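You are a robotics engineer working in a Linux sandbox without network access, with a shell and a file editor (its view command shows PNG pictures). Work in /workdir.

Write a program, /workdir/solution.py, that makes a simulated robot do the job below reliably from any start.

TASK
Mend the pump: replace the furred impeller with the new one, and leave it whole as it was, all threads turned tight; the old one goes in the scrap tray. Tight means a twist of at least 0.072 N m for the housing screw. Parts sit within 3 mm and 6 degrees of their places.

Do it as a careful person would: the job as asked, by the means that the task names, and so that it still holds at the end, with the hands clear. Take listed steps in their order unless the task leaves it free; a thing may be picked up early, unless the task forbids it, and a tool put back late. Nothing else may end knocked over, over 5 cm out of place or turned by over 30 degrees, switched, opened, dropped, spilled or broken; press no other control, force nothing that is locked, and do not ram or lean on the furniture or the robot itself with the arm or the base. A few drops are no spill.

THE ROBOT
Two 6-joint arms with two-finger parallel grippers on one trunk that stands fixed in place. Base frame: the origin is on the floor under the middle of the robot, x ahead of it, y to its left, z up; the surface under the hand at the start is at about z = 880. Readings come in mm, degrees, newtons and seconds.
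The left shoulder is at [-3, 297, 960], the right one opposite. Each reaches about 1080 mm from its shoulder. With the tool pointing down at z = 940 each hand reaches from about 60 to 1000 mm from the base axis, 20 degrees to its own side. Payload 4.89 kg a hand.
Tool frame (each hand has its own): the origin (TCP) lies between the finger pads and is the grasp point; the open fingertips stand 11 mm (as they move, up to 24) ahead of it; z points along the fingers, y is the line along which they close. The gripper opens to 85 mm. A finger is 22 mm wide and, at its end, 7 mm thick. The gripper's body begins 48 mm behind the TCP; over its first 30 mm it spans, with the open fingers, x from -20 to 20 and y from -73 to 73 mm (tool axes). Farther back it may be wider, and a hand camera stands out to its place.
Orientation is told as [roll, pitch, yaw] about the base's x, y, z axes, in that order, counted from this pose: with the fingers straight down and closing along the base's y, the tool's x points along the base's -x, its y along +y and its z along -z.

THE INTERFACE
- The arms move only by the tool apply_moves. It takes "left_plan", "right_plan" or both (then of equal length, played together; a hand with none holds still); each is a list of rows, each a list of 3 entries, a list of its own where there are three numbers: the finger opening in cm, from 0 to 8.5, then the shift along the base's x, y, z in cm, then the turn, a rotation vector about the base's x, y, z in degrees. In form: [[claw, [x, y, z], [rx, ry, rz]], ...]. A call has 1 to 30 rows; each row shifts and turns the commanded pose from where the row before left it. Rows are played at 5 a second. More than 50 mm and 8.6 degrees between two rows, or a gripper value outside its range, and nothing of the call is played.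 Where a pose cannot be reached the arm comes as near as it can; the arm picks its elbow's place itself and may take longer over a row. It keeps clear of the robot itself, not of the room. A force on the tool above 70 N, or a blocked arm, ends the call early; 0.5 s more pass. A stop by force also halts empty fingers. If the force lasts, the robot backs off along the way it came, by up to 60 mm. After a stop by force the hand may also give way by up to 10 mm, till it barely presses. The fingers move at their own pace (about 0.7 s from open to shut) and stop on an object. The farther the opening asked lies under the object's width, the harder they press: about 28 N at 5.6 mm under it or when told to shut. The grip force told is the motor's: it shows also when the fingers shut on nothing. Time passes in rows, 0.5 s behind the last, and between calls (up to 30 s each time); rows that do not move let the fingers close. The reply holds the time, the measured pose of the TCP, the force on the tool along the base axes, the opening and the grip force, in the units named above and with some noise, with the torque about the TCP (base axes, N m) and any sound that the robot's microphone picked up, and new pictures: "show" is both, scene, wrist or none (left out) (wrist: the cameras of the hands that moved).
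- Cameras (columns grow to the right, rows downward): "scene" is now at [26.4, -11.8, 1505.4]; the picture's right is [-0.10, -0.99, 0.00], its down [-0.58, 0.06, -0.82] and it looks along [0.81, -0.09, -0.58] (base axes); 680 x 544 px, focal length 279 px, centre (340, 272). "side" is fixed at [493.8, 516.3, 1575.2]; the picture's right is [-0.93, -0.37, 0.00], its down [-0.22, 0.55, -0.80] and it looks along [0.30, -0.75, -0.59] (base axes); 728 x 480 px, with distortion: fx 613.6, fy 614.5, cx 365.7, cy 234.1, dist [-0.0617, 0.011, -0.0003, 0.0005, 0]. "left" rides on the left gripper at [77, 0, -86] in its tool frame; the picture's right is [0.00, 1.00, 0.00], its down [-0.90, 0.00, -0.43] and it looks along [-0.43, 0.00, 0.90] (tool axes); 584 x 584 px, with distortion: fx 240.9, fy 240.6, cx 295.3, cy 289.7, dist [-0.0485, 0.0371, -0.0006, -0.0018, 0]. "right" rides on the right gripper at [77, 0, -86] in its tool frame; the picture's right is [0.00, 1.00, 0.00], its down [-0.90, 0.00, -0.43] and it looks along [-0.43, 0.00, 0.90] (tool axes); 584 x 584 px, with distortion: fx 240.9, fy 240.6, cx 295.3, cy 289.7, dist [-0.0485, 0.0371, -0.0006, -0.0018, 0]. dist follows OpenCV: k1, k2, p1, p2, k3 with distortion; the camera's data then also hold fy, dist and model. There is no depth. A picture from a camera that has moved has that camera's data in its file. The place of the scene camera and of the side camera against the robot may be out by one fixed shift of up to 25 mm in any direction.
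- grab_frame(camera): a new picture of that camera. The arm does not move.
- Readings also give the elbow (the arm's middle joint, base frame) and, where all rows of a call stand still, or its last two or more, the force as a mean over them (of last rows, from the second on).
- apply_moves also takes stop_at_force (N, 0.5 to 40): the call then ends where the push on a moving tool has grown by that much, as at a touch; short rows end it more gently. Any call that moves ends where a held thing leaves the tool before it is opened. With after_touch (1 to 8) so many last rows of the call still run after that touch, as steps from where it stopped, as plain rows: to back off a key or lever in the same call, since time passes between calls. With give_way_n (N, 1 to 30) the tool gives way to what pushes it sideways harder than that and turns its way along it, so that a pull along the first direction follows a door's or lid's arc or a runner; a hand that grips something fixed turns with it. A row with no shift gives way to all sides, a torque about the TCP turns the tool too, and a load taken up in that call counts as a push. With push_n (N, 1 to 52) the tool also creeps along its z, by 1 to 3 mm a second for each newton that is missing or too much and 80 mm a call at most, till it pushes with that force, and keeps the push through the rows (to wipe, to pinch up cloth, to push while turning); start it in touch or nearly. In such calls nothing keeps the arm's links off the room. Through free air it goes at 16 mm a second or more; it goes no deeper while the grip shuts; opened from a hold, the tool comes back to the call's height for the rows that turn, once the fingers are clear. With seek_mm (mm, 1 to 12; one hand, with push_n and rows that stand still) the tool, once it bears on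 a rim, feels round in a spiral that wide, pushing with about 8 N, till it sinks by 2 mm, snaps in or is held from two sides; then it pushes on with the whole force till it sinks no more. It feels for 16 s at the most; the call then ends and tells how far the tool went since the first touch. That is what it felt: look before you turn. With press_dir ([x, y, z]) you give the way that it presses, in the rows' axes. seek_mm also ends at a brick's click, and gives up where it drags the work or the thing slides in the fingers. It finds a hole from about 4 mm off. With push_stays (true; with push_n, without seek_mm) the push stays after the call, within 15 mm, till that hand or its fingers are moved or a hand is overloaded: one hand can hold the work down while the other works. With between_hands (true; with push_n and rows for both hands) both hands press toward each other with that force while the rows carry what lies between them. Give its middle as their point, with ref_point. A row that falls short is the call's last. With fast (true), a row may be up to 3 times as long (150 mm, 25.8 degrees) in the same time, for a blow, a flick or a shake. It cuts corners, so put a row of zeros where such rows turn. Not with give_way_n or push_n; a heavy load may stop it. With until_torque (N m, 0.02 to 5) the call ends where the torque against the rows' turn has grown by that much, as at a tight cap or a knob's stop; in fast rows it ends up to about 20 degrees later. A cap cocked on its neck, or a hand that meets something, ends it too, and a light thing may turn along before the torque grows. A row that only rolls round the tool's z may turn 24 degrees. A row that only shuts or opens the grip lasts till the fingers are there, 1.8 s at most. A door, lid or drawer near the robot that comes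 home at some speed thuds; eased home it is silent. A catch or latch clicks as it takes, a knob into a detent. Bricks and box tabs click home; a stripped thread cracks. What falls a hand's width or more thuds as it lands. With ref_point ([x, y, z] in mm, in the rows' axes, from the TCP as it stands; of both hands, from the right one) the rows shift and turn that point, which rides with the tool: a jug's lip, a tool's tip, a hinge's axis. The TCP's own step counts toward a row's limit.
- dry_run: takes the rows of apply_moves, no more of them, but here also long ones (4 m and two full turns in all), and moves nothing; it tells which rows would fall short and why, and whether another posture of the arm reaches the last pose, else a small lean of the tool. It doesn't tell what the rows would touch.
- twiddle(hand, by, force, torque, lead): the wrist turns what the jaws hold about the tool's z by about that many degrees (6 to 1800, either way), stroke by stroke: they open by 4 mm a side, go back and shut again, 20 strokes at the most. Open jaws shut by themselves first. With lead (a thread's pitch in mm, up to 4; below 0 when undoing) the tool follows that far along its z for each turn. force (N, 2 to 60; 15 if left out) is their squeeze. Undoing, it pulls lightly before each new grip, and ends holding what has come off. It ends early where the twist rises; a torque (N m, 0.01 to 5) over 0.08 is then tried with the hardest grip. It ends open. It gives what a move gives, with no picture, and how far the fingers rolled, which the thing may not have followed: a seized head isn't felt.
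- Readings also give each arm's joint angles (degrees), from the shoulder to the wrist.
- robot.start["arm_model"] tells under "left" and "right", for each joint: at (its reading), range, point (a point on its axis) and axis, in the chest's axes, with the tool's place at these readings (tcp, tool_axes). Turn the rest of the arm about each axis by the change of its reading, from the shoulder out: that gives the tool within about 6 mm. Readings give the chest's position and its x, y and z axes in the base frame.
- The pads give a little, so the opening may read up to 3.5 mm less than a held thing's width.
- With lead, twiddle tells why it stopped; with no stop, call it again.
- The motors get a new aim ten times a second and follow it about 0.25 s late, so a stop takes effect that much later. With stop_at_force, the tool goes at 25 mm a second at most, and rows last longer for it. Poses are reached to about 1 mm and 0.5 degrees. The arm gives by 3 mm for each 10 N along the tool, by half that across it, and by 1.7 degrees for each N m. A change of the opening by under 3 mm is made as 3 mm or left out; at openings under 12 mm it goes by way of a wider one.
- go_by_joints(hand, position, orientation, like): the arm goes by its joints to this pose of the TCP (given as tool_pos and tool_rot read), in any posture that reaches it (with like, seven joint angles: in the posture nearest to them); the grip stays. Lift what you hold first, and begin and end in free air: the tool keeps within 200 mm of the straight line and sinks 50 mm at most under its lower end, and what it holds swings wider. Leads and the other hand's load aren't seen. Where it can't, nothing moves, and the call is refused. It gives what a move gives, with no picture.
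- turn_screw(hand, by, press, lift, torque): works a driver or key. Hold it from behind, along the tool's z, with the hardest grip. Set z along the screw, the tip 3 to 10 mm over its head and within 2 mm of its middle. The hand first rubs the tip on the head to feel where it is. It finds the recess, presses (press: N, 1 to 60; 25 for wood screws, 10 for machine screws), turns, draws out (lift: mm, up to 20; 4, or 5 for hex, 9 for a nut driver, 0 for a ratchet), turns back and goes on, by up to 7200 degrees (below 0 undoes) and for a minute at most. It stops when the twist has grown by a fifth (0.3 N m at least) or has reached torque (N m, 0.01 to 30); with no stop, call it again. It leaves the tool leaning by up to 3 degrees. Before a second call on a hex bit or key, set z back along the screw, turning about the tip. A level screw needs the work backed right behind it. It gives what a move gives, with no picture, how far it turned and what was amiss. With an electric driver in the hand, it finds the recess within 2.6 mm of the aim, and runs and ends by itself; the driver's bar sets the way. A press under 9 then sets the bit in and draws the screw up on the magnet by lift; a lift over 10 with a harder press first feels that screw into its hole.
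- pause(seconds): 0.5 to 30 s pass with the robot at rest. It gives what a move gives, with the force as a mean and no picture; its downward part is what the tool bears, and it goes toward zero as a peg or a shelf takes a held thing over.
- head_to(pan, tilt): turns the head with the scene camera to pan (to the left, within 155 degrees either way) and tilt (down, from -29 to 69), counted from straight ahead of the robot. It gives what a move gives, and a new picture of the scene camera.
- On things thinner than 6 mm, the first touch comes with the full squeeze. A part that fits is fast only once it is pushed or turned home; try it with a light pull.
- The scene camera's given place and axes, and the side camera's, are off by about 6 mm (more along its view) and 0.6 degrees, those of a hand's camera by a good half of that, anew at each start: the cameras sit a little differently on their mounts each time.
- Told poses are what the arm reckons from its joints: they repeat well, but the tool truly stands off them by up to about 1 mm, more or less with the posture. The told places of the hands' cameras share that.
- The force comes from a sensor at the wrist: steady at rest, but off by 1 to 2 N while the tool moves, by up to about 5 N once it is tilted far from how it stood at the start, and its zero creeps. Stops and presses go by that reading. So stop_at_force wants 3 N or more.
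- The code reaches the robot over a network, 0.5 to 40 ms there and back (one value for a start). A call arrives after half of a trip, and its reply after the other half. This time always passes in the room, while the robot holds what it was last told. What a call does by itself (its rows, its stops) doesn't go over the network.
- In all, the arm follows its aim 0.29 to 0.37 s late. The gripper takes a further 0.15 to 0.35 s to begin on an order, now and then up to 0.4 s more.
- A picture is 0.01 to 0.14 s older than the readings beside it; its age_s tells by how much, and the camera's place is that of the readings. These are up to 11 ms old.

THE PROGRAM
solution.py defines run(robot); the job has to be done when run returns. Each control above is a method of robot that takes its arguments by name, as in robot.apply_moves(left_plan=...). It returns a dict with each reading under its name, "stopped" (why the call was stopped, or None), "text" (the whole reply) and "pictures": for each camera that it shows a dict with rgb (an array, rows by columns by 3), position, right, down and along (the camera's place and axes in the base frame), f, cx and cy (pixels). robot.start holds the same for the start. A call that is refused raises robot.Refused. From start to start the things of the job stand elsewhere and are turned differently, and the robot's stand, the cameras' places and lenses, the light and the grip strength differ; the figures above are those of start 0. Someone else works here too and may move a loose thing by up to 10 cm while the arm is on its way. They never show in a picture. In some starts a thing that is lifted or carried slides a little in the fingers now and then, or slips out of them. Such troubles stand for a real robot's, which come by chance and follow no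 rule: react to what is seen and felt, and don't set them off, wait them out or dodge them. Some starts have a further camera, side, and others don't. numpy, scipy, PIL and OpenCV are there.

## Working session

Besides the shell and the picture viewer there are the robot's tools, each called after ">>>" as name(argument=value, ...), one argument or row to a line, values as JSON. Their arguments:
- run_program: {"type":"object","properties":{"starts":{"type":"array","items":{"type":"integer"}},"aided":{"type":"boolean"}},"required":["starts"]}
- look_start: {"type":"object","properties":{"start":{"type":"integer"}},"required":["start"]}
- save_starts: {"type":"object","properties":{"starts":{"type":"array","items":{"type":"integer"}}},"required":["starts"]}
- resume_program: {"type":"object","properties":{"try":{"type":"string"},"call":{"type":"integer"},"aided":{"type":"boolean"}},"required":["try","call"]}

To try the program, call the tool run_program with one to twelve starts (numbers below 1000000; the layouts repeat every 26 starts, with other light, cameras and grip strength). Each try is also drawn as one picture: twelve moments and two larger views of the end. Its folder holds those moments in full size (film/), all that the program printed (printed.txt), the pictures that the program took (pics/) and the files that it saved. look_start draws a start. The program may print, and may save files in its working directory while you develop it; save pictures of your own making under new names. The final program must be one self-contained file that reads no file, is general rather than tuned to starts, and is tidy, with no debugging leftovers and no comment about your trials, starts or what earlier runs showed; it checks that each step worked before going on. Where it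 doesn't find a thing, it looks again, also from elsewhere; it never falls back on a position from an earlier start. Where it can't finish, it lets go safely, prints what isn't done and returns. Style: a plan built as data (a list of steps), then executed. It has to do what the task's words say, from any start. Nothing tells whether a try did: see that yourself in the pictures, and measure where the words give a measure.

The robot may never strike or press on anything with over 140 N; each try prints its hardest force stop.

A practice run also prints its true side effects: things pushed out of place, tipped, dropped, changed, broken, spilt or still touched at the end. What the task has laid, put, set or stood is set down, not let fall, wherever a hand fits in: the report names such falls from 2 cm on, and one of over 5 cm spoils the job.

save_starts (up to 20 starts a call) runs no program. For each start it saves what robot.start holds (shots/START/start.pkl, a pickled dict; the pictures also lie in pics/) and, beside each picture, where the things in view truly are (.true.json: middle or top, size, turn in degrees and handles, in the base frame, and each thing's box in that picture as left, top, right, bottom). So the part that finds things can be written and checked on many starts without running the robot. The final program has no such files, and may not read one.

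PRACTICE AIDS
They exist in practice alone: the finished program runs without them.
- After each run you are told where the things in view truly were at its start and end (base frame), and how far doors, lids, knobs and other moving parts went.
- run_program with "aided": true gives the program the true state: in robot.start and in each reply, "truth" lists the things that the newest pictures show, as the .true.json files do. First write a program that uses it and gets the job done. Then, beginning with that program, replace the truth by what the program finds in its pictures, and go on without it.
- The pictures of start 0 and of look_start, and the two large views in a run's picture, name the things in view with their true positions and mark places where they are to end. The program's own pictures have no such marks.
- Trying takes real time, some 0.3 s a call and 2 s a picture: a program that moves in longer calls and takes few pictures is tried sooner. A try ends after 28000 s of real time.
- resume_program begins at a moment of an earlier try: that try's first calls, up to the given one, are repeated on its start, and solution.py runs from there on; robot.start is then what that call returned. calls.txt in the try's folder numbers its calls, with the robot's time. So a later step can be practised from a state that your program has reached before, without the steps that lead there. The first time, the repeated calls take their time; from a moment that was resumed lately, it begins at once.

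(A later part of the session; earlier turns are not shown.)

>>> run_program(
  starts=[112,113,114,115,116,117,118,119,121,122],
  aided=true,
)

```text
start 112: the program ran to its end; ended at 639 s after 336 calls; force stops 0; side effects: drainpump driver is still touched; picture: runs/038_start112/film.png
truly, at the start (base frame, mm): new impeller middle [753.0, -221.0, 903.0], turned 61.0 degrees; strainer middle [795.0, -70.0, 981.0], turned -90.0 degrees; pump housing middle [786.0, -70.0, 998.0], turned -90.0 degrees; housing screw middle [795.0, -22.0, 957.0], turned -90.0 degrees; housing screw middle [795.0, -118.0, 957.0], turned -90.0 degrees; furred impeller middle [795.0, -70.0, 969.0], turned -90.0 degrees; drainpump scrap top [805.0, 120.0, 894.0], turned -90.0 degrees; scrap tray middle [805.0, 120.0, 904.0], turned -90.0 degrees; pump motor middle [795.0, -70.0, 934.0], turned -90.0 degrees
truly, at the end (base frame, mm): new impeller middle [753.0, -221.0, 903.0], turned 61.0 degrees; strainer middle [795.0, -70.0, 981.0], turned -89.0 degrees; pump housing middle [786.0, -71.0, 998.0], turned -89.0 degrees; housing screw middle [795.0, -22.0, 962.0], turned -177.0 degrees; housing screw middle [796.0, -118.0, 962.0], turned 77.0 degrees; furred impeller middle [795.0, -70.0, 969.0], turned -89.0 degrees; drainpump scrap top [805.0, 120.0, 894.0], turned -90.0 degrees; cross screwdriver middle [785.0, 447.0, 970.0], turned 90.0 degrees; pump motor middle [795.0, -70.0, 934.0], turned -89.0 degrees; drain pump job board middle [805.0, -70.0, 893.0], turned -90.0 degrees; scrap tray middle [805.0, 120.0, 904.0], turned -90.0 degrees; drain pump leaflet middle [1057.0, 20.0, 1013.0], turned -87.0 degrees; bag sealer timer dial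 middle [1068.0, 550.0, 912.0], turned to -80.0 degrees (shut -80.0, open 80.0); tickets drawer middle [804.0, 250.0, 698.0], slid to 0.0 (shut 0.0, open 390.0); bag sealer arm middle [1120.0, 657.0, 1039.0], turned to -0.0 degrees (shut 0.0, open 18.0); washed stamp middle [950.0, -410.0, 915.0], turned -90.0 degrees
truly, parts that move: ticket printer power switch turns from 0 (shut) to 24 (open) degrees: -0 at the start, -0 to -0 on the way, -0 at the end; ticket printer print key slides from 0 (shut) to 3 (open) mm: -0 at the start, -0 to -0 on the way, -0 at the end; tickets drawer slides from 0 (shut) to 390 (open) mm: 0 at the start, 0 to 0 on the way, 0 at the end; bag sealer timer dial turns from -80 (shut) to 80 (open) degrees: -80 at the start, -80 to -80 on the way, -80 at the end; bag sealer arm turns from 0 (shut) to 18 (open) degrees: -0 at the start, -0 to -0 on the way, -0 at the end
Done: the pump has its new impeller and both screws are tight.

start 113: the program ran to its end; ended at 906 s after 520 calls; force stops 0; side effects: drainpump driver is still touched; picture: runs/038_start113/film.png
truly, at the start (base frame, mm): new impeller middle [775.0, -150.0, 903.0], turned -90.0 degrees; strainer middle [795.0, -20.0, 981.0], turned -90.0 degrees; pump housing middle [786.0, -20.0, 998.0], turned -90.0 degrees; housing screw middle [795.0, 28.0, 957.0], turned -90.0 degrees; housing screw middle [795.0, -68.0, 957.0], turned -90.0 degrees; drainpump scrap top [841.0, 103.0, 894.0], turned -180.0 degrees; pump motor middle [795.0, -20.0, 934.0], turned -90.0 degrees
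truly, at the end (base frame, mm): new impeller middle [775.0, -150.0, 903.0], turned -90.0 degrees; strainer middle [796.0, -20.0, 981.0], turned -90.0 degrees; pump housing middle [786.0, -21.0, 998.0], turned -89.0 degrees; housing screw middle [792.0, 30.0, 964.0], turned 162.0 degrees; housing screw middle [797.0, -67.0, 962.0], turned 20.0 degrees; drainpump scrap top [841.0, 103.0, 894.0], turned -180.0 degrees; cross screwdriver middle [786.0, 496.0, 970.0], turned 90.0 degrees; pump motor middle [795.0, -20.0, 934.0], turned -90.0 degrees; drain pump job board middle [805.0, -20.0, 893.0], turned -90.0 degrees; scrap tray middle [841.0, 103.0, 904.0], turned -180.0 degrees; drain pump leaflet middle [1060.0, 94.0, 1013.0], turned -94.0 degrees; bag sealer timer dial middle [1068.0, 600.0, 912.0], turned to -80.0 degrees (shut -80.0, open 80.0); tickets drawer middle [804.0, 300.0, 698.0], slid to 0.0 (shut 0.0, open 390.0); bag sealer arm middle [1120.0, 707.0, 1039.0], turned to -0.0 degrees (shut 0.0, open 18.0); washed stamp middle [950.0, -360.0, 915.0], turned -90.0 degrees; bag sealer middle [1120.0, 750.0, 930.0], turned 0.0 degrees
truly, parts that move: ticket printer power switch turns from 0 (shut) to 24 (open) degrees: -0 at the start, -0 to -0 on the way, -0 at the end; ticket printer print key slides from 0 (shut) to 3 (open) mm: -0 at the start, -0 to -0 on the way, -0 at the end; ticket printer lid turns from 0 (shut) to 95 (open) degrees: -0 at the start, -0 to -0 on the way, -0 at the end; tickets drawer slides from 0 (shut) to 390 (open) mm: 0 at the start, 0 to 0 on the way, 0 at the end; bag sealer timer dial turns from -80 (shut) to 80 (open) degrees: -80 at the start, -80 to -80 on the way, -80 at the end; bag sealer arm turns from 0 (shut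) to 18 (open) degrees: -0 at the start, -0 to -0 on the way, -0 at the end
Done: the pump has its new impeller and both screws are tight.

start 114: the program ran to its end; ended at 715 s after 385 calls; force stops 0; side effects: none; picture: runs/038_start114/film.png
truly, at the start (base frame, mm): new impeller middle [713.0, -114.0, 902.0], turned -176.0 degrees; pump housing middle [786.0, 30.0, 998.0], turned -90.0 degrees; housing screw middle [795.0, -18.0, 957.0], turned -90.0 degrees; drainpump scrap top [805.0, 220.0, 894.0], turned -90.0 degrees
truly, at the end (base frame, mm): new impeller middle [713.0, -114.0, 902.0], turned -176.0 degrees; strainer middle [795.0, 30.0, 981.0], turned -90.0 degrees; pump housing middle [786.0, 30.0, 998.0], turned -91.0 degrees; housing screw middle [786.0, -117.0, 893.0], turned 158.0 degrees; drainpump scrap top [805.0, 220.0, 894.0], turned -90.0 degrees; pump motor middle [795.0, 29.0, 934.0], turned -90.0 degrees; drain pump job board middle [805.0, 30.0, 893.0], turned -90.0 degrees; scrap tray middle [805.0, 220.0, 904.0], turned -90.0 degrees; cross screwdriver middle [852.0, -147.0, 905.0], turned -90.0 degrees; drain pump leaflet middle [1058.0, 142.0, 1013.0], turned -88.0 degrees; washed stamp middle [950.0, -310.0, 915.0], turned -90.0 degrees; ticket printer power switch middle [1104.0, -250.0, 944.0], turned to -0.0 degrees (shut 0.0, open 24.0)
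truly, parts that move: ticket printer power switch turns from 0 (shut) to 24 (open) degrees: -0 at the start, -0 to -0 on the way, -0 at the end; ticket printer print key slides from 0 (shut) to 3 (open) mm: -0 at the start, -0 to -0 on the way, -0 at the end; ticket printer lid turns from 0 (shut) to 95 (open) degrees: -0 at the start, -0 to -0 on the way, -0 at the end
Done: the pump has its new impeller and both screws are tight.

start 115: the program ran to its end; ended at 768 s after 418 calls; force stops 0; side effects: drainpump driver is still touched; picture: runs/038_start115/film.png
truly, at the start (base frame, mm): new impeller middle [846.0, -224.0, 903.0], turned -169.0 degrees; pump housing middle [836.0, -120.0, 998.0], turned -90.0 degrees; housing screw middle [845.0, -168.0, 957.0], turned -90.0 degrees; drainpump scrap top [855.0, 70.0, 894.0], turned -90.0 degrees; scrap tray middle [855.0, 70.0, 904.0], turned -90.0 degrees
truly, at the end (base frame, mm): new impeller middle [846.0, -224.0, 903.0], turned -169.0 degrees; strainer middle [845.0, -120.0, 981.0], turned -90.0 degrees; pump housing middle [836.0, -120.0, 998.0], turned -89.0 degrees; housing screw middle [845.0, -72.0, 962.0], turned -163.0 degrees; housing screw middle [846.0, -166.0, 963.0], turned 161.0 degrees; drainpump scrap top [855.0, 70.0, 894.0], turned -90.0 degrees; cross screwdriver middle [835.0, 396.0, 969.0], turned 90.0 degrees; pump motor middle [845.0, -120.0, 934.0], turned -89.0 degrees; drain pump job board middle [855.0, -120.0, 893.0], turned -90.0 degrees; scrap tray middle [855.0, 70.0, 904.0], turned -90.0 degrees; drain pump leaflet middle [1095.0, -45.0, 1013.0], turned -89.0 degrees; bag sealer timer dial middle [1118.0, 500.0, 912.0], turned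 to -80.0 degrees (shut -80.0, open 80.0); tickets drawer middle [854.0, 200.0, 698.0], slid to 0.0 (shut 0.0, open 390.0); bag sealer arm middle [1170.0, 607.0, 1039.0], turned to -0.0 degrees (shut 0.0, open 18.0); washed stamp middle [1000.0, -460.0, 915.0], turned -90.0 degrees; bag sealer middle [1170.0, 650.0, 930.0], turned 0.0 degrees
truly, parts that move: ticket printer power switch turns from 0 (shut) to 24 (open) degrees: -0 at the start, -0 to -0 on the way, -0 at the end; ticket printer print key slides from 0 (shut) to 3 (open) mm: -0 at the start, -0 to -0 on the way, -0 at the end; ticket printer lid turns from 0 (shut) to 95 (open) degrees: -0 at the start, -0 to -0 on the way, -0 at the end; tickets drawer slides from 0 (shut) to 390 (open) mm: 0 at the start, 0 to 0 on the way, 0 at the end; bag sealer timer dial turns from -80 (shut) to 80 (open) degrees: -80 at the start, -80 to -80 on the way, -80 at the end; bag sealer arm turns from 0 (shut) to 18 (open) degrees: -0 at the start, -0 to -0 on the way, -0 at the end
Done: the pump has its new impeller and both screws are tight.

start 116: the program ran to its end; ended at 780 s after 454 calls; force stops 0; side effects: drainpump driver is still touched; picture: runs/038_start116/film.png
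truly, at the start (base frame, mm): new impeller middle [714.0, -249.0, 902.0], turned 111.0 degrees; strainer middle [795.0, -120.0, 981.0], turned -90.0 degrees; pump housing middle [786.0, -120.0, 998.0], turned -90.0 degrees; housing screw middle [795.0, -72.0, 957.0], turned -90.0 degrees; housing screw middle [795.0, -168.0, 957.0], turned -90.0 degrees; drainpump scrap top [805.0, 70.0, 894.0], turned -90.0 degrees; scrap tray middle [805.0, 70.0, 904.0], turned -90.0 degrees; pump motor middle [795.0, -120.0, 934.0], turned -90.0 degrees
truly, at the end (base frame, mm): new impeller middle [714.0, -249.0, 902.0], turned 111.0 degrees; strainer middle [795.0, -120.0, 981.0], turned -89.0 degrees; pump housing middle [786.0, -121.0, 998.0], turned -89.0 degrees; housing screw middle [788.0, -14.0, 893.0], turned -51.0 degrees; housing screw middle [795.0, -168.0, 962.0], turned 172.0 degrees; furred impeller middle [795.0, -120.0, 969.0], turned -89.0 degrees; drainpump scrap top [805.0, 70.0, 894.0], turned -90.0 degrees; cross screwdriver middle [784.0, 395.0, 968.0], turned 90.0 degrees; pump motor middle [795.0, -120.0, 934.0], turned -89.0 degrees; drain pump job board middle [805.0, -120.0, 893.0], turned -90.0 degrees; scrap tray middle [805.0, 70.0, 904.0], turned -90.0 degrees; drain pump leaflet middle [1068.0, -36.0, 1013.0], turned -89.0 degrees; bag sealer timer dial middle [1068.0, 500.0, 912.0], turned to -80.0 degrees (shut -80.0, open 80.0); tickets drawer middle [804.0, 200.0, 698.0], slid to 0.0 (shut 0.0, open 390.0); bag sealer arm middle [1120.0, 607.0, 1039.0], turned to -0.0 degrees (shut 0.0, open 18.0); washed stamp middle [950.0, -460.0, 915.0], turned -90.0 degrees
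truly, parts that move: ticket printer power switch turns from 0 (shut) to 24 (open) degrees: -0 at the start, -0 to -0 on the way, -0 at the end; ticket printer print key slides from 0 (shut) to 3 (open) mm: -0 at the start, -0 to -0 on the way, -0 at the end; ticket printer lid turns from 0 (shut) to 95 (open) degrees: -0 at the start, -0 to -0 on the way, -0 at the end; tickets drawer slides from 0 (shut) to 390 (open) mm: 0 at the start, 0 to 0 on the way, 0 at the end; bag sealer timer dial turns from -80 (shut) to 80 (open) degrees: -80 at the start, -80 to -80 on the way, -80 at the end; bag sealer arm turns from 0 (shut) to 18 (open) degrees: -0 at the start, -0 to -0 on the way, -0 at the end
Done: the pump has its new impeller and both screws are tight.

start 117: the program ran to its end; ended at 1096 s after 641 calls; force stops 0; side effects: drainpump driver is still touched; picture: runs/038_start117/film.png
truly, at the start (base frame, mm): new impeller middle [755.0, -185.0, 903.0], turned 51.0 degrees; strainer middle [795.0, -20.0, 981.0], turned -90.0 degrees; pump housing middle [786.0, -20.0, 998.0], turned -90.0 degrees; housing screw middle [795.0, 28.0, 957.0], turned -90.0 degrees; housing screw middle [795.0, -68.0, 957.0], turned -90.0 degrees; drainpump scrap top [805.0, 170.0, 894.0], turned -90.0 degrees; pump motor middle [795.0, -20.0, 934.0], turned -90.0 degrees; cross screwdriver middle [855.0, -195.0, 905.0], turned -90.0 degrees
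truly, at the end (base frame, mm): new impeller middle [755.0, -185.0, 903.0], turned 51.0 degrees; strainer middle [796.0, -21.0, 981.0], turned -90.0 degrees; pump housing middle [787.0, -20.0, 998.0], turned -89.0 degrees; housing screw middle [795.0, 28.0, 962.0], turned 163.0 degrees; housing screw middle [796.0, -68.0, 962.0], turned -175.0 degrees; drainpump scrap top [805.0, 170.0, 894.0], turned -90.0 degrees; cross screwdriver middle [785.0, 496.0, 969.0], turned 90.0 degrees; pump motor middle [796.0, -20.0, 934.0], turned -89.0 degrees; drain pump job board middle [806.0, -20.0, 893.0], turned -90.0 degrees; scrap tray middle [805.0, 170.0, 904.0], turned -90.0 degrees; drain pump leaflet middle [1048.0, 65.0, 1013.0], turned -92.0 degrees; tickets drawer middle [804.0, 300.0, 698.0], slid to 0.0 (shut 0.0, open 390.0); bag sealer arm middle [1120.0, 707.0, 1039.0], turned to -0.0 degrees (shut 0.0, open 18.0); washed stamp middle [950.0, -360.0, 915.0], turned -90.0 degrees; bag sealer middle [1120.0, 750.0, 930.0], turned 0.0 degrees
truly, parts that move: ticket printer power switch turns from 0 (shut) to 24 (open) degrees: -0 at the start, -0 to -0 on the way, -0 at the end; ticket printer lid turns from 0 (shut) to 95 (open) degrees: -0 at the start, -0 to -0 on the way, -0 at the end; tickets drawer slides from 0 (shut) to 390 (open) mm: 0 at the start, 0 to 0 on the way, 0 at the end; bag sealer timer dial turns from -80 (shut) to 80 (open) degrees: -80 at the start, -80 to -80 on the way, -80 at the end; bag sealer arm turns from 0 (shut) to 18 (open) degrees: -0 at the start, -0 to -0 on the way, -0 at the end
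Done: the pump has its new impeller and both screws are tight.

start 118: the program ran to its end; ended at 796 s after 465 calls; force stops 0; side effects: none; picture: runs/038_start118/film.png
truly, at the start (base frame, mm): new impeller middle [746.0, -79.0, 903.0], turned -141.0 degrees; strainer middle [795.0, 30.0, 981.0], turned -90.0 degrees; pump housing middle [786.0, 30.0, 998.0], turned -90.0 degrees; housing screw middle [795.0, 78.0, 957.0], turned -90.0 degrees; housing screw middle [795.0, -18.0, 957.0], turned -90.0 degrees; drainpump scrap top [805.0, 220.0, 894.0], turned -90.0 degrees
truly, at the end (base frame, mm): new impeller middle [746.0, -80.0, 903.0], turned -142.0 degrees; strainer middle [795.0, 30.0, 981.0], turned -91.0 degrees; pump housing middle [786.0, 29.0, 998.0], turned -90.0 degrees; housing screw middle [795.0, 78.0, 962.0], turned 120.0 degrees; housing screw middle [780.0, -54.0, 893.0], turned -7.0 degrees; furred impeller middle [795.0, 30.0, 969.0], turned -90.0 degrees; drainpump scrap top [805.0, 220.0, 894.0], turned -90.0 degrees; pump motor middle [795.0, 30.0, 934.0], turned -90.0 degrees; drain pump job board middle [805.0, 29.0, 893.0], turned -90.0 degrees; scrap tray middle [805.0, 220.0, 904.0], turned -90.0 degrees; cross screwdriver middle [851.0, -145.0, 905.0], turned -90.0 degrees; drain pump leaflet middle [1066.0, 100.0, 1013.0], turned -96.0 degrees; washed stamp middle [950.0, -310.0, 915.0], turned -90.0 degrees; ticket printer power switch middle [1104.0, -250.0, 944.0], turned to -0.0 degrees (shut 0.0, open 24.0)
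truly, parts that move: ticket printer power switch turns from 0 (shut) to 24 (open) degrees: -0 at the start, -0 to -0 on the way, -0 at the end; ticket printer print key slides from 0 (shut) to 3 (open) mm: -0 at the start, -0 to -0 on the way, -0 at the end; ticket printer lid turns from 0 (shut) to 95 (open) degrees: -0 at the start, -0 to -0 on the way, -0 at the end
Done: the pump has its new impeller and both screws are tight.

start 119: the program ran to its end; ended at 857 s after 471 calls; force stops 0; side effects: drainpump driver is still touched; picture: runs/038_start119/film.png
truly, at the start (base frame, mm): new impeller middle [775.0, -150.0, 903.0], turned -90.0 degrees; pump housing middle [786.0, -20.0, 998.0], turned -90.0 degrees; housing screw middle [795.0, -68.0, 957.0], turned -90.0 degrees; drainpump scrap top [805.0, 170.0, 894.0], turned -90.0 degrees
truly, at the end (base frame, mm): new impeller middle [775.0, -150.0, 903.0], turned -90.0 degrees; strainer middle [795.0, -20.0, 981.0], turned -90.0 degrees; pump housing middle [785.0, -20.0, 998.0], turned -89.0 degrees; housing screw middle [789.0, 64.0, 893.0], turned -140.0 degrees; housing screw middle [795.0, -68.0, 962.0], turned 85.0 degrees; drainpump scrap top [805.0, 170.0, 894.0], turned -90.0 degrees; cross screwdriver middle [784.0, 496.0, 969.0], turned 90.0 degrees; pump motor middle [795.0, -20.0, 934.0], turned -89.0 degrees; drain pump job board middle [805.0, -20.0, 893.0], turned -90.0 degrees; scrap tray middle [805.0, 170.0, 904.0], turned -90.0 degrees; drain pump leaflet middle [1065.0, 58.0, 1013.0], turned -83.0 degrees; bag sealer timer dial middle [1068.0, 600.0, 912.0], turned to -80.0 degrees (shut -80.0, open 80.0); tickets drawer middle [804.0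, 300.0, 698.0], slid to 0.0 (shut 0.0, open 390.0); bag sealer arm middle [1120.0, 707.0, 1039.0], turned to -0.0 degrees (shut 0.0, open 18.0); washed stamp middle [950.0, -360.0, 915.0], turned -90.0 degrees; bag sealer middle [1120.0, 750.0, 930.0], turned 0.0 degrees
truly, parts that move: ticket printer power switch turns from 0 (shut) to 24 (open) degrees: -0 at the start, -0 to -0 on the way, -0 at the end; ticket printer print key slides from 0 (shut) to 3 (open) mm: -0 at the start, -0 to -0 on the way, -0 at the end; ticket printer lid turns from 0 (shut) to 95 (open) degrees: -0 at the start, -0 to -0 on the way, -0 at the end; tickets drawer slides from 0 (shut) to 390 (open) mm: 0 at the start, 0 to 0 on the way, 0 at the end; bag sealer timer dial turns from -80 (shut) to 80 (open) degrees: -80 at the start, -80 to -80 on the way, -80 at the end; bag sealer arm turns from 0 (shut) to 18 (open) degrees: -0 at the start, -0 to -0 on the way, -0 at the end
Done: the pump has its new impeller and both screws are tight.

start 121: the program ran to its end; ended at 729 s after 403 calls; force stops 0; side effects: drainpump driver is still touched; picture: runs/038_start121/film.png
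truly, at the start (base frame, mm): new impeller middle [737.0, -286.0, 903.0], turned -107.0 degrees; strainer middle [795.0, -120.0, 981.0], turned -90.0 degrees; pump housing middle [786.0, -120.0, 998.0], turned -90.0 degrees; housing screw middle [795.0, -72.0, 957.0], turned -90.0 degrees; housing screw middle [795.0, -168.0, 957.0], turned -90.0 degrees; drainpump scrap top [805.0, 70.0, 894.0], turned -90.0 degrees; pump motor middle [795.0, -120.0, 934.0], turned -90.0 degrees
truly, at the end (base frame, mm): new impeller middle [737.0, -286.0, 903.0], turned -107.0 degrees; strainer middle [796.0, -120.0, 981.0], turned -88.0 degrees; pump housing middle [787.0, -121.0, 998.0], turned -89.0 degrees; housing screw middle [795.0, -72.0, 962.0], turned 18.0 degrees; housing screw middle [784.0, -162.0, 964.0], turned -75.0 degrees; furred impeller middle [795.0, -120.0, 969.0], turned -89.0 degrees; drainpump scrap top [805.0, 70.0, 894.0], turned -90.0 degrees; cross screwdriver middle [784.0, 398.0, 968.0], turned 90.0 degrees; pump motor middle [796.0, -120.0, 934.0], turned -89.0 degrees; drain pump job board middle [806.0, -120.0, 893.0], turned -90.0 degrees; scrap tray middle [805.0, 70.0, 904.0], turned -90.0 degrees; drain pump leaflet middle [1063.0, -46.0, 1013.0], turned -95.0 degrees; tickets drawer middle [804.0, 200.0, 698.0], slid to 0.0 (shut 0.0, open 390.0); bag sealer arm middle [1120.0, 607.0, 1039.0], turned to -0.0 degrees (shut 0.0, open 18.0); washed stamp middle [950.0, -460.0, 915.0], turned -90.0 degrees; bag sealer middle [1120.0, 650.0, 930.0], turned 0.0 degrees
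truly, parts that move: ticket printer power switch turns from 0 (shut) to 24 (open) degrees: -0 at the start, -0 to -0 on the way, -0 at the end; ticket printer lid turns from 0 (shut) to 95 (open) degrees: -0 at the start, -0 to -0 on the way, -0 at the end; tickets drawer slides from 0 (shut) to 390 (open) mm: 0 at the start, 0 to 0 on the way, 0 at the end; bag sealer timer dial turns from -80 (shut) to 80 (open) degrees: -80 at the start, -80 to -80 on the way, -80 at the end; bag sealer arm turns from 0 (shut) to 18 (open) degrees: -0 at the start, -0 to -0 on the way, -0 at the end
Done: the pump has its new impeller and both screws are tight.

start 122: the program ran to its end; ended at 842 s after 500 calls; force stops 0; side effects: none; picture: runs/038_start122/film.png
truly, at the start (base frame, mm): new impeller middle [751.0, -79.0, 903.0], turned -169.0 degrees; strainer middle [795.0, 30.0, 981.0], turned -90.0 degrees; pump housing middle [786.0, 30.0, 998.0], turned -90.0 degrees; housing screw middle [795.0, 78.0, 957.0], turned -90.0 degrees; housing screw middle [795.0, -18.0, 957.0], turned -90.0 degrees; drainpump scrap top [805.0, 220.0, 894.0], turned -90.0 degrees; scrap tray middle [805.0, 220.0, 904.0], turned -90.0 degrees
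truly, at the end (base frame, mm): new impeller middle [751.0, -79.0, 903.0], turned -169.0 degrees; strainer middle [794.0, 30.0, 981.0], turned -90.0 degrees; pump housing middle [786.0, 29.0, 998.0], turned -90.0 degrees; housing screw middle [795.0, 77.0, 962.0], turned -36.0 degrees; housing screw middle [793.0, -19.0, 964.0], turned -37.0 degrees; furred impeller middle [795.0, 30.0, 969.0], turned -89.0 degrees; drainpump scrap top [805.0, 220.0, 894.0], turned -90.0 degrees; pump motor middle [795.0, 30.0, 934.0], turned -90.0 degrees; drain pump job board middle [805.0, 29.0, 893.0], turned -90.0 degrees; scrap tray middle [805.0, 220.0, 904.0], turned -90.0 degrees; cross screwdriver middle [856.0, -145.0, 905.0], turned -91.0 degrees; drain pump leaflet middle [1062.0, 114.0, 1013.0], turned -89.0 degrees; washed stamp middle [950.0, -310.0, 915.0], turned -90.0 degrees; ticket printer power switch middle [1104.0, -250.0, 944.0], turned to -0.0 degrees (shut 0.0, open 24.0)
truly, parts that move: ticket printer power switch turns from 0 (shut) to 24 (open) degrees: -0 at the start, -0 to -0 on the way, -0 at the end; ticket printer print key slides from 0 (shut) to 3 (open) mm: -0 at the start, -0 to -0 on the way, -0 at the end; ticket printer lid turns from 0 (shut) to 95 (open) degrees: -0 at the start, -0 to -0 on the way, -0 at the end
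Done: the pump has its new impeller and both screws are tight.
```

```bash
cd /workdir; cat dev/e_land.txt; for s in runs/038_start*; do echo == $s; grep -E "EJECT|FIRST" $s/log.txt | cut -c1-220 | head -5; grep -c "L [0-9]" $s/log.txt; done
```

```text
_plan = Job.plan; _take_up = Hand.take_up
class Gripped(Exception): pass
def take_up(h, thing, pose):
    _take_up(h, thing, pose)
    if thing.name == 'housing': raise Gripped
def screws(o):
    return sorted([(t['centre'], t['tilt'], t['yaw']) for t in o.get('truth') or [] if t['name'] == 'housing screw'], key=lambda s: s[0][1])
def landings(job):
    h = job.main
    job.stow_driver()
    try: job.take(job.housing, job.pump)
    except Gripped: pass
    h.move(rest=2, show='scene'); home = h.pose; h.aim = home
    first = screws(h.readings); log('FIRST', first, h.force)
    holes = [vec(*s[0][:2]) for s in first]; gone = set()
    for k in range(130):
        m = max(0, k - 35) * 0.028
        d = turn(Z * 137.5 * k) @ X * m / 2
        h.move(home.shifted(-d + Z * 3.5), pace=3, rest=1)
        h.move(home.shifted(-d + Z * 8.8), pace=2, rest=1, **({'show': 'scene'} if k % 5 == 0 else {}))
        p1, f1 = h.pose.p - home.p, h.force
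        top = [s[0][2] for s in screws(h.readings)] if k % 5 == 0 else ''
        if m: h.move(home.shifted(d + Z * 8.8), pace=2, rest=2)
        p2, f2 = h.pose.p - home.p, h.force
        h.move(home.shifted(d + Z * 3.5), pace=(0.7, 3)[k % 2], rest=1, show='scene')
        s = screws(h.readings)
        odd = [x for i, x in enumerate(s) if i not in gone and (x[0][2] != 962 or x[1] > 2)]
        log('L', k, round(m, 1), p1, p2, h.pose.p - home.p, f1, f2, top, odd or '', '' if len(s) == 2 else 'unseen')
        if len(s) == 2:
            for i in (0, 1):
                if i not in gone and norm(vec(*s[i][0][:2]) - holes[i]) > 3: gone.add(i); log('EJECT', k, i, 2 * d, s[i], holes[i])
        if len(gone) == 2 or any(x[1] > 15 for x in s): break
    h.move(home, pace=2); h.release(52); h.move(h.aim.shifted(Z * 40), pace=8)
    job.inspect(None); tr(job.readings, 'housing')
def plan(job):
    return _plan(job)[:6] + [('landings', lambda: landings(job))]
Hand.take_up = take_up
Job.plan = plan
ATTEMPTS = 3
== runs/038_start112
FIRST [([796.0, -118.0, 962.0], 0, 162.0), ([795.0, -22.0, 962.0], 0, 168.0)] [ 0.   0.3 -0.5]
53
== runs/038_start113
FIRST [([796.0, -69.0, 962.0], 0, -176.0), ([796.0, 27.0, 962.0], 0, 174.0)] [ 0.2 -0.8  1.5]
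EJECT 97 1 [1.66 0.52 0.  ] ([792.0, 30.0, 964.0], 46, 163.0) [796.  27.]
98
== runs/038_start114
FIRST [([795.0, -18.0, 962.0], 0, 132.0), ([796.0, 77.0, 962.0], 0, 137.0)] [-0.4 -0.7 -0.4]
EJECT 66 0 [0.22 0.84 0.  ] ([786.0, -117.0, 893.0], 78, 158.0) [795. -18.]
67
== runs/038_start115
FIRST [([846.0, -168.0, 962.0], 0, 153.0), ([846.0, -72.0, 962.0], 0, 154.0)] [-0.1 -0.3  0.6]
72
== runs/038_start116
FIRST [([795.0, -168.0, 962.0], 0, 160.0), ([796.0, -72.0, 962.0], 0, 166.0)] [0.3 0.1 0.7]
82
== runs/038_start117
FIRST [([796.0, -68.0, 962.0], 0, 166.0), ([796.0, 28.0, 962.0], 0, 172.0)] [-0.9  1.3  1.5]
130
== runs/038_start118
FIRST [([796.0, -18.0, 962.0], 0, 129.0), ([795.0, 78.0, 962.0], 0, 135.0)] [ 0.2 -0.8  0.7]
EJECT 87 0 [0.19 1.44 0.  ] ([780.0, -54.0, 893.0], 78, -7.0) [796. -18.]
88
== runs/038_start119
FIRST [([795.0, -68.0, 962.0], 0, 166.0), ([795.0, 28.0, 962.0], 0, 167.0)] [ 0.5 -0.1  1.2]
EJECT 16 0 [0. 0. 0.] ([802.0, -68.0, 964.0], 1, -174.0) [795. -68.]
EJECT 88 1 [-1.14 -0.95  0.  ] ([789.0, 64.0, 893.0], 78, -140.0) [795.  28.]
89
== runs/038_start121
FIRST [([796.0, -168.0, 962.0], 0, 126.0), ([796.0, -72.0, 962.0], 0, 165.0)] [0.6 0.3 0.6]
EJECT 70 0 [-0.09 -0.98  0.  ] ([784.0, -162.0, 967.0], 78, -75.0) [ 796. -168.]
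71
== runs/038_start122
FIRST [([795.0, -18.0, 962.0], 0, 130.0), ([795.0, 78.0, 962.0], 0, 131.0)] [ 0.4  0.1 -0.1]
96
```

```bash
cd /workdir; wc -l src/*; cat src/10_geom.py src/40_motion.py
```

```text
   99 src/10_geom.py
  263 src/20_vision.py
  231 src/30_shapes.py
  273 src/40_motion.py
  194 src/50_bench.py
  363 src/60_screws.py
  245 src/70_job.py
   39 src/80_run.py
 1707 total
import math
from contextlib import contextmanager
from itertools import product

import cv2
import numpy as np
from scipy.spatial.transform import Rotation

# ---------------------------------------------------------------------------
# Geometry (mm and degrees throughout)
# ---------------------------------------------------------------------------

X, Y, Z = np.eye(3)
DOWN = np.diag([-1.0, 1.0, -1.0])  # the tool's axes at orientation [0, 0, 0]


class Trouble(Exception):
    """A step did not work out."""


def vec(*values):
    return np.array(values, float)


def unit(v):
    return v / np.linalg.norm(v, axis=-1, keepdims=True)


def norm(v):
    return float(np.linalg.norm(v))


def turn(rotvec):
    return cv2.Rodrigues(np.radians(np.asarray(rotvec, float)))[0]


def rotvec(matrix):
    return Rotation.from_matrix(matrix).as_rotvec(degrees=True)


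def swing(a, b):
    """The shortest turn that takes direction a to direction b."""
    axis = np.cross(unit(a), unit(b))
    if norm(axis) < 1e-9:
        return np.eye(3)
    return turn(unit(axis) * angle_between(a, b))


def angle_between(a, b):
    return math.degrees(math.atan2(norm(np.cross(a, b)), a @ b))


def heading(v):
    return math.degrees(math.atan2(v[1], v[0]))


def wrap(angle, period=360.0):
    return (angle + period / 2) % period - period / 2


class Pose:
    """A rigid transform: pose @ pose composes, pose(points) maps points."""

    def __init__(self, p=(0, 0, 0), R=None):
        self.p = np.array(p, float)
        self.R = np.eye(3) if R is None else R

    def __matmul__(self, other):
        return Pose(self(other.p), self.R @ other.R)

    def __call__(self, points):
        return np.asarray(points, float) @ self.R.T + self.p

    def inverse(self):
        return Pose(-self.R.T @ self.p, self.R.T)

    def shifted(self, by):
        return Pose(self.p + by, self.R)

    def turned(self, matrix, about):
        return Pose(about + matrix @ (self.p - about), matrix @ self.R)

    def nudged(self, six):
        """Shifted and turned in its own axes."""
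        return self @ Pose(six[:3], turn(six[3:]))

    @property
    def yaw(self):
        return heading(self.R[:, 0])

    @property
    def tilt(self):
        return angle_between(self.R[:, 2], Z)


def upright(p, yaw=0.0):
    return Pose(p, turn(Z * yaw))


# ---------------------------------------------------------------------------
# The arms
# ---------------------------------------------------------------------------

OPEN, SHUT = 85.0, 0.0
SWIFT, CARRY, SLOW = 45.0, 30.0, 8.0  # mm a row
STILL = (np.zeros(3), np.zeros(3))
LEAST_ELBOW = 13.0
LEAST_WIDTH = 11.0  # of anything that is held
PADS, FINGERTIPS = 12.0, 23.0  # ahead of the TCP, when nearly shut


def pointing(direction, yaw):
    """Tool axes: turned by yaw while pointing down, then swung to the direction."""
    return swing(-Z, direction) @ turn(Z * yaw) @ DOWN


def leaning(yaw, lean):
    """Tool axes that point down and, by lean, toward yaw; the fingers close level."""
    return turn(Z * yaw) @ turn(-Y * lean) @ DOWN


def between_pads(held):
    """A held thing's pose in the tool's frame, with its axis brought midway between the pads."""
    axis, flat = held.R[:, 2], vec(1, 0, 1)
    return Pose(held.p * flat, swing(axis, axis * flat) @ held.R)


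def slid(held, across, outward, swivel):
    """A held thing's pose in the tool's frame after it has slid between the pads."""
    return Pose(vec(across, 0, PADS + outward), turn(Y * swivel)) @ Pose(-Z * PADS) @ held


class Bumped(Trouble):
    """A hand has met something in what was taken for free air."""


class Arm:
    """The arm's joints, to tell beforehand what it reaches."""

    def __init__(self, model, chest):
        self.at = np.array(model["at"], float)
        self.limits = np.array(model["range"], float).T
        self.points = chest(model["point"])
        self.axes = np.array(model["axis"], float) @ chest.R.T
        self.tool = chest @ Pose(model["tcp"], np.array(model["tool_axes"], float).T)

    def solve(self, goal):
        """Joint angles for a pose of the tool, or None."""
        angles = self.at.copy()
        for _ in range(50):
            link, points, axes = Pose(), [], []
            for point, axis, change in zip(self.points, self.axes, angles - self.at):
                points.append(link(point))
                axes.append(link.R @ axis)
                link = link @ Pose().turned(turn(axis * change), point)
            tool = link @ self.tool
            miss = np.r_[goal.p - tool.p, 300 * np.radians(rotvec(goal.R @ tool.R.T))]
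            if norm(miss) < 0.3:
                return angles
            slopes = np.vstack([np.cross(axes, tool.p - points).T, 300 * np.array(axes).T])
            step = np.degrees(slopes.T @ np.linalg.solve(slopes @ slopes.T + 100 * np.eye(6), miss))
            angles += step * min(1.0, 20 / np.abs(step).max())
            angles[6] = wrap(angles[6])
            angles[:6] = np.clip(angles, *self.limits)[:6]
        return None

    def reaches(self, *goals):
        solutions = map(self.solve, goals)
        return all(angles is not None and angles[3] > LEAST_ELBOW for angles in solutions)

    def bearing(self, point):
        """The direction in which the arm reaches out to a point."""
        return heading(point - self.points[0])

    def drawn_in(self, pose):
        """The pose, shifted toward the shoulder as far as it takes to reach it."""
        inward = -turn(Z * self.bearing(pose.p)) @ X
        for distance in range(0, 400, 5):
            if self.reaches(pose.shifted(distance * inward)):
                return pose.shifted(distance * inward)
        raise Trouble("a place is out of the arm's reach")


def gripper(readings, name):
    """The pose and the opening of a gripper."""
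    axes = Rotation.from_euler("xyz", readings[f"{name}_tool_rot"], degrees=True).as_matrix() @ DOWN
    return Pose(readings[f"{name}_tool_pos"], axes), float(readings[f"{name}_opening"])


class Hand:
    """One gripper: what it is told, what it reads and what its camera sees."""

    def __init__(self, robot, name, readings):
        self.robot, self.name, self.readings = robot, name, readings
        chest = Pose(readings["chest position"], np.array(readings["chest axes"], float).T)
        self.arm = Arm(readings["arm_model"][name], chest)
        self.side = 1 if name == "left" else -1
        self.aim = self.pose
        self.claw = min(OPEN, self.opening)
        self.mount = np.zeros(6)  # how its camera sits off the told place
        self.load = self.held = None  # the thing that it holds, and that thing's pose in the tool's frame

    def read(self, what):
        return np.array(self.readings[f"{self.name}_{what}"], float)

    @property
    def pose(self):
        return gripper(self.readings, self.name)[0]

    @property
    def opening(self):
        return gripper(self.readings, self.name)[1]

    @property
    def force(self):
        return self.read("wrist_force")

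    @property
    def twist(self):
        """The torque against a roll about the tool's z axis."""
        return float(-self.read("wrist_torque") @ self.pose.R[:, 2])

    @property
    def wrist(self):
        return float(self.read("joint angles")[6])

    def yaw_of(self, pose):
        """The pose's yaw, counted so that the wrist gets there without passing its end."""
        bearing = self.arm.bearing(pose.p)
        return bearing + wrap(heading(-(swing(pose.R[:, 2], -Z) @ pose.R)[:, 0]) - bearing)

    def steps_to(self, start, goal, pace):
        """Rows (shift, turn) of a straight way."""
        yaws = self.yaw_of(start), self.yaw_of(goal)
        angle = math.hypot(angle_between(start.R[:, 2], goal.R[:, 2]), yaws[1] - yaws[0])
        count = max(1, math.ceil(norm(goal.p - start.p) / pace), math.ceil(angle / min(8.0, pace / 3)))
        while True:
            axes = [pointing(start.R[:, 2] * (1 - t) + goal.R[:, 2] * t, yaws[0] * (1 - t) + yaws[1] * t)
                    for t in np.linspace(0, 1, count + 1)]
            turns = [rotvec(b @ a.T) for a, b in zip(axes, axes[1:])]
            if max(map(norm, turns)) < 8.5:
                return [((goal.p - start.p) / count, by) for by in turns]
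            count += 1

    def check_load(self, gone=False):
        if self.load and (gone or self.opening < LEAST_WIDTH):
            lost, self.load = self.load, None
            lost.fall(self.pose @ self.held)
            raise Trouble(f"the {lost.name} has slipped out of the {self.name} hand")

    def play(self, steps, **options):
        """Play rows, rounded to tenths so that no error adds up; gives why they were stopped, or None."""
        self.check_load()
        rows = np.diff(np.round(np.cumsum(steps, axis=0), 1), axis=0, prepend=0)
        for first in range(0, len(rows), 30):
            plan = []
            for shift, by in rows[first:first + 30]:
                plan.append([self.claw / 10, (shift / 10).tolist(), by.tolist()])
                self.aim = Pose(self.aim.p + shift, turn(by) @ self.aim.R)
            extra = {key: value for key, value in options.items() if first + 30 >= len(rows) or key != "show"}
            self.readings.update(self.robot.apply_moves(**{f"{self.name}_plan": plan}, **extra))
            if self.readings["stopped"]:
                self.aim = self.pose
                log('   STOP', self.name, self.readings['t'], self.readings['stopped'][:150])  #D
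            self.check_load("left the tool" in str(self.readings["stopped"]))
            if self.readings["stopped"]:
                return self.readings["stopped"]
        return None

    def way(self, goals, pace):
        starts = (self.aim,) + tuple(goals)
        return [step for start, goal in zip(starts, goals) for step in self.steps_to(start, goal, pace)]

    def move(self, *goals, pace=SWIFT, claw=None, rest=0, **options):
        """Go through the poses in free air."""
        self.claw = self.claw if claw is None else claw
        stopped = self.play(self.way(goals, pace) + [STILL] * rest, **options)
        if stopped:
            raise Bumped(f"the {self.name} hand was stopped on its way: {stopped}")
        if norm(self.pose.p - self.aim.p) > 6:
            self.aim = self.pose
            raise Trouble(f"the {self.name} hand fell short of its goal")

    def settle(self, goal, pace=CARRY):
        """Go to a pose and take out what the arm is left off it."""
        self.move(goal, pace=pace, rest=2)
        for _ in range(2):
            if norm(self.pose.p - goal.p) < 0.4 and norm(rotvec(self.pose.R @ goal.R.T)) < 0.15:
                break
            self.aim = self.pose
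            self.move(goal, rest=2)
        self.aim = self.pose

    def feel(self, shift, force=5.0, pace=4.0):
        """Move till the tool meets something; tells whether it did."""
        start = self.aim
        if not self.play(self.way([start.shifted(shift)], pace), stop_at_force=force):
            return False
        self.aim = start.shifted(unit(shift) * ((self.pose.p - start.p) @ unit(shift)))
        return True

    def about(self, point, steps, **options):
        """Play rows that shift and turn a point that is fixed in the tool's frame."""
        goal = self.aim(point) + sum(shift for shift, _ in steps)
        stopped = self.play(steps, ref_point=[float(v) for v in self.aim.R @ point], **options)
        if not stopped:
            self.aim = self.aim.shifted(goal - self.aim(point))
        return stopped

    def take_up(self, thing, pose):
        self.load, self.held = thing, between_pads(self.pose.inverse() @ pose)

    def grip(self, width):
        """Shut the fingers on something about that wide."""
        self.claw = SHUT
        self.play([STILL])
        self.play([STILL])
        st(self, 'grip')  #D
        if abs(self.opening - width) > 4.0:
            raise Trouble(f"the {self.name} hand has not got hold")

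    def release(self, claw):
        self.load, self.claw = None, claw
        self.play([STILL])
        if self.opening < claw - 6:
            self.play([STILL] * 3)

    def look(self, *goals, pace=SWIFT, claw=None):
        """Go through the poses, come to rest and take a picture."""
        self.move(*goals, pace=pace, claw=claw, rest=2 if goals else 1, show="wrist")
        return self.view()

    def view(self):
        save(self)  #D
        return View(self.readings["pictures"][self.name], self.pose.p, self.mount,
                    [gripper(self.readings, name) for name in ("left", "right")])

    def sight_load(self, view, slip):
        """The load's pose in the tool's frame as the hand's own camera shows it, and how well that fits."""
        pads, guess = Pose(Z * PADS), slid(self.held, *slip)
        start = view.pose.inverse() @ self.pose

        def held(x):
            return pads.nudged(x) @ pads.inverse() @ guess

        shape = self.load.shape_in_hand(view, self.pose @ guess)
        x, (share,) = fit([(view, shape, lambda x: start @ held(x))], self.load.slide, self.load.reaches)
        return between_pads(held(x)), share - 0.01 * slip[1]

    def follow_load(self, view):
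        """Take note if a picture shows that the load has slid in the fingers."""
        load = self.load
        for slips in load.slips:
            seen, share = max((self.sight_load(view, slip) for slip in slips), key=lambda found: found[1])
            jump = np.linalg.norm(seen(load.outline) - self.held(load.outline), axis=1).max()
            log('      in hand', load.name, 'jump', jump, seen(Z * load.height) - self.held(Z * load.height), seen.p - self.held.p, (self.held.inverse() @ seen).yaw, 'pad', seen(Z * 61)[0], share)  #D
            if share > SEEN / 2:
                self.held = seen if jump > load.least_slide else self.held
                return
        raise Trouble(f"the {load.name} has moved in the fingers")


def backed(pose, distance):
    return pose.shifted(-distance * pose.R[:, 2])


def sighting(target, distance, axes, pixel_down=-0.15):
    """The tool's pose from which its camera sees the target a little over the picture's middle."""
    way = axes @ CAMERA.R @ unit(vec(0, pixel_down, 1))
    return Pose(target - distance * way - axes @ CAMERA.p, axes)
```

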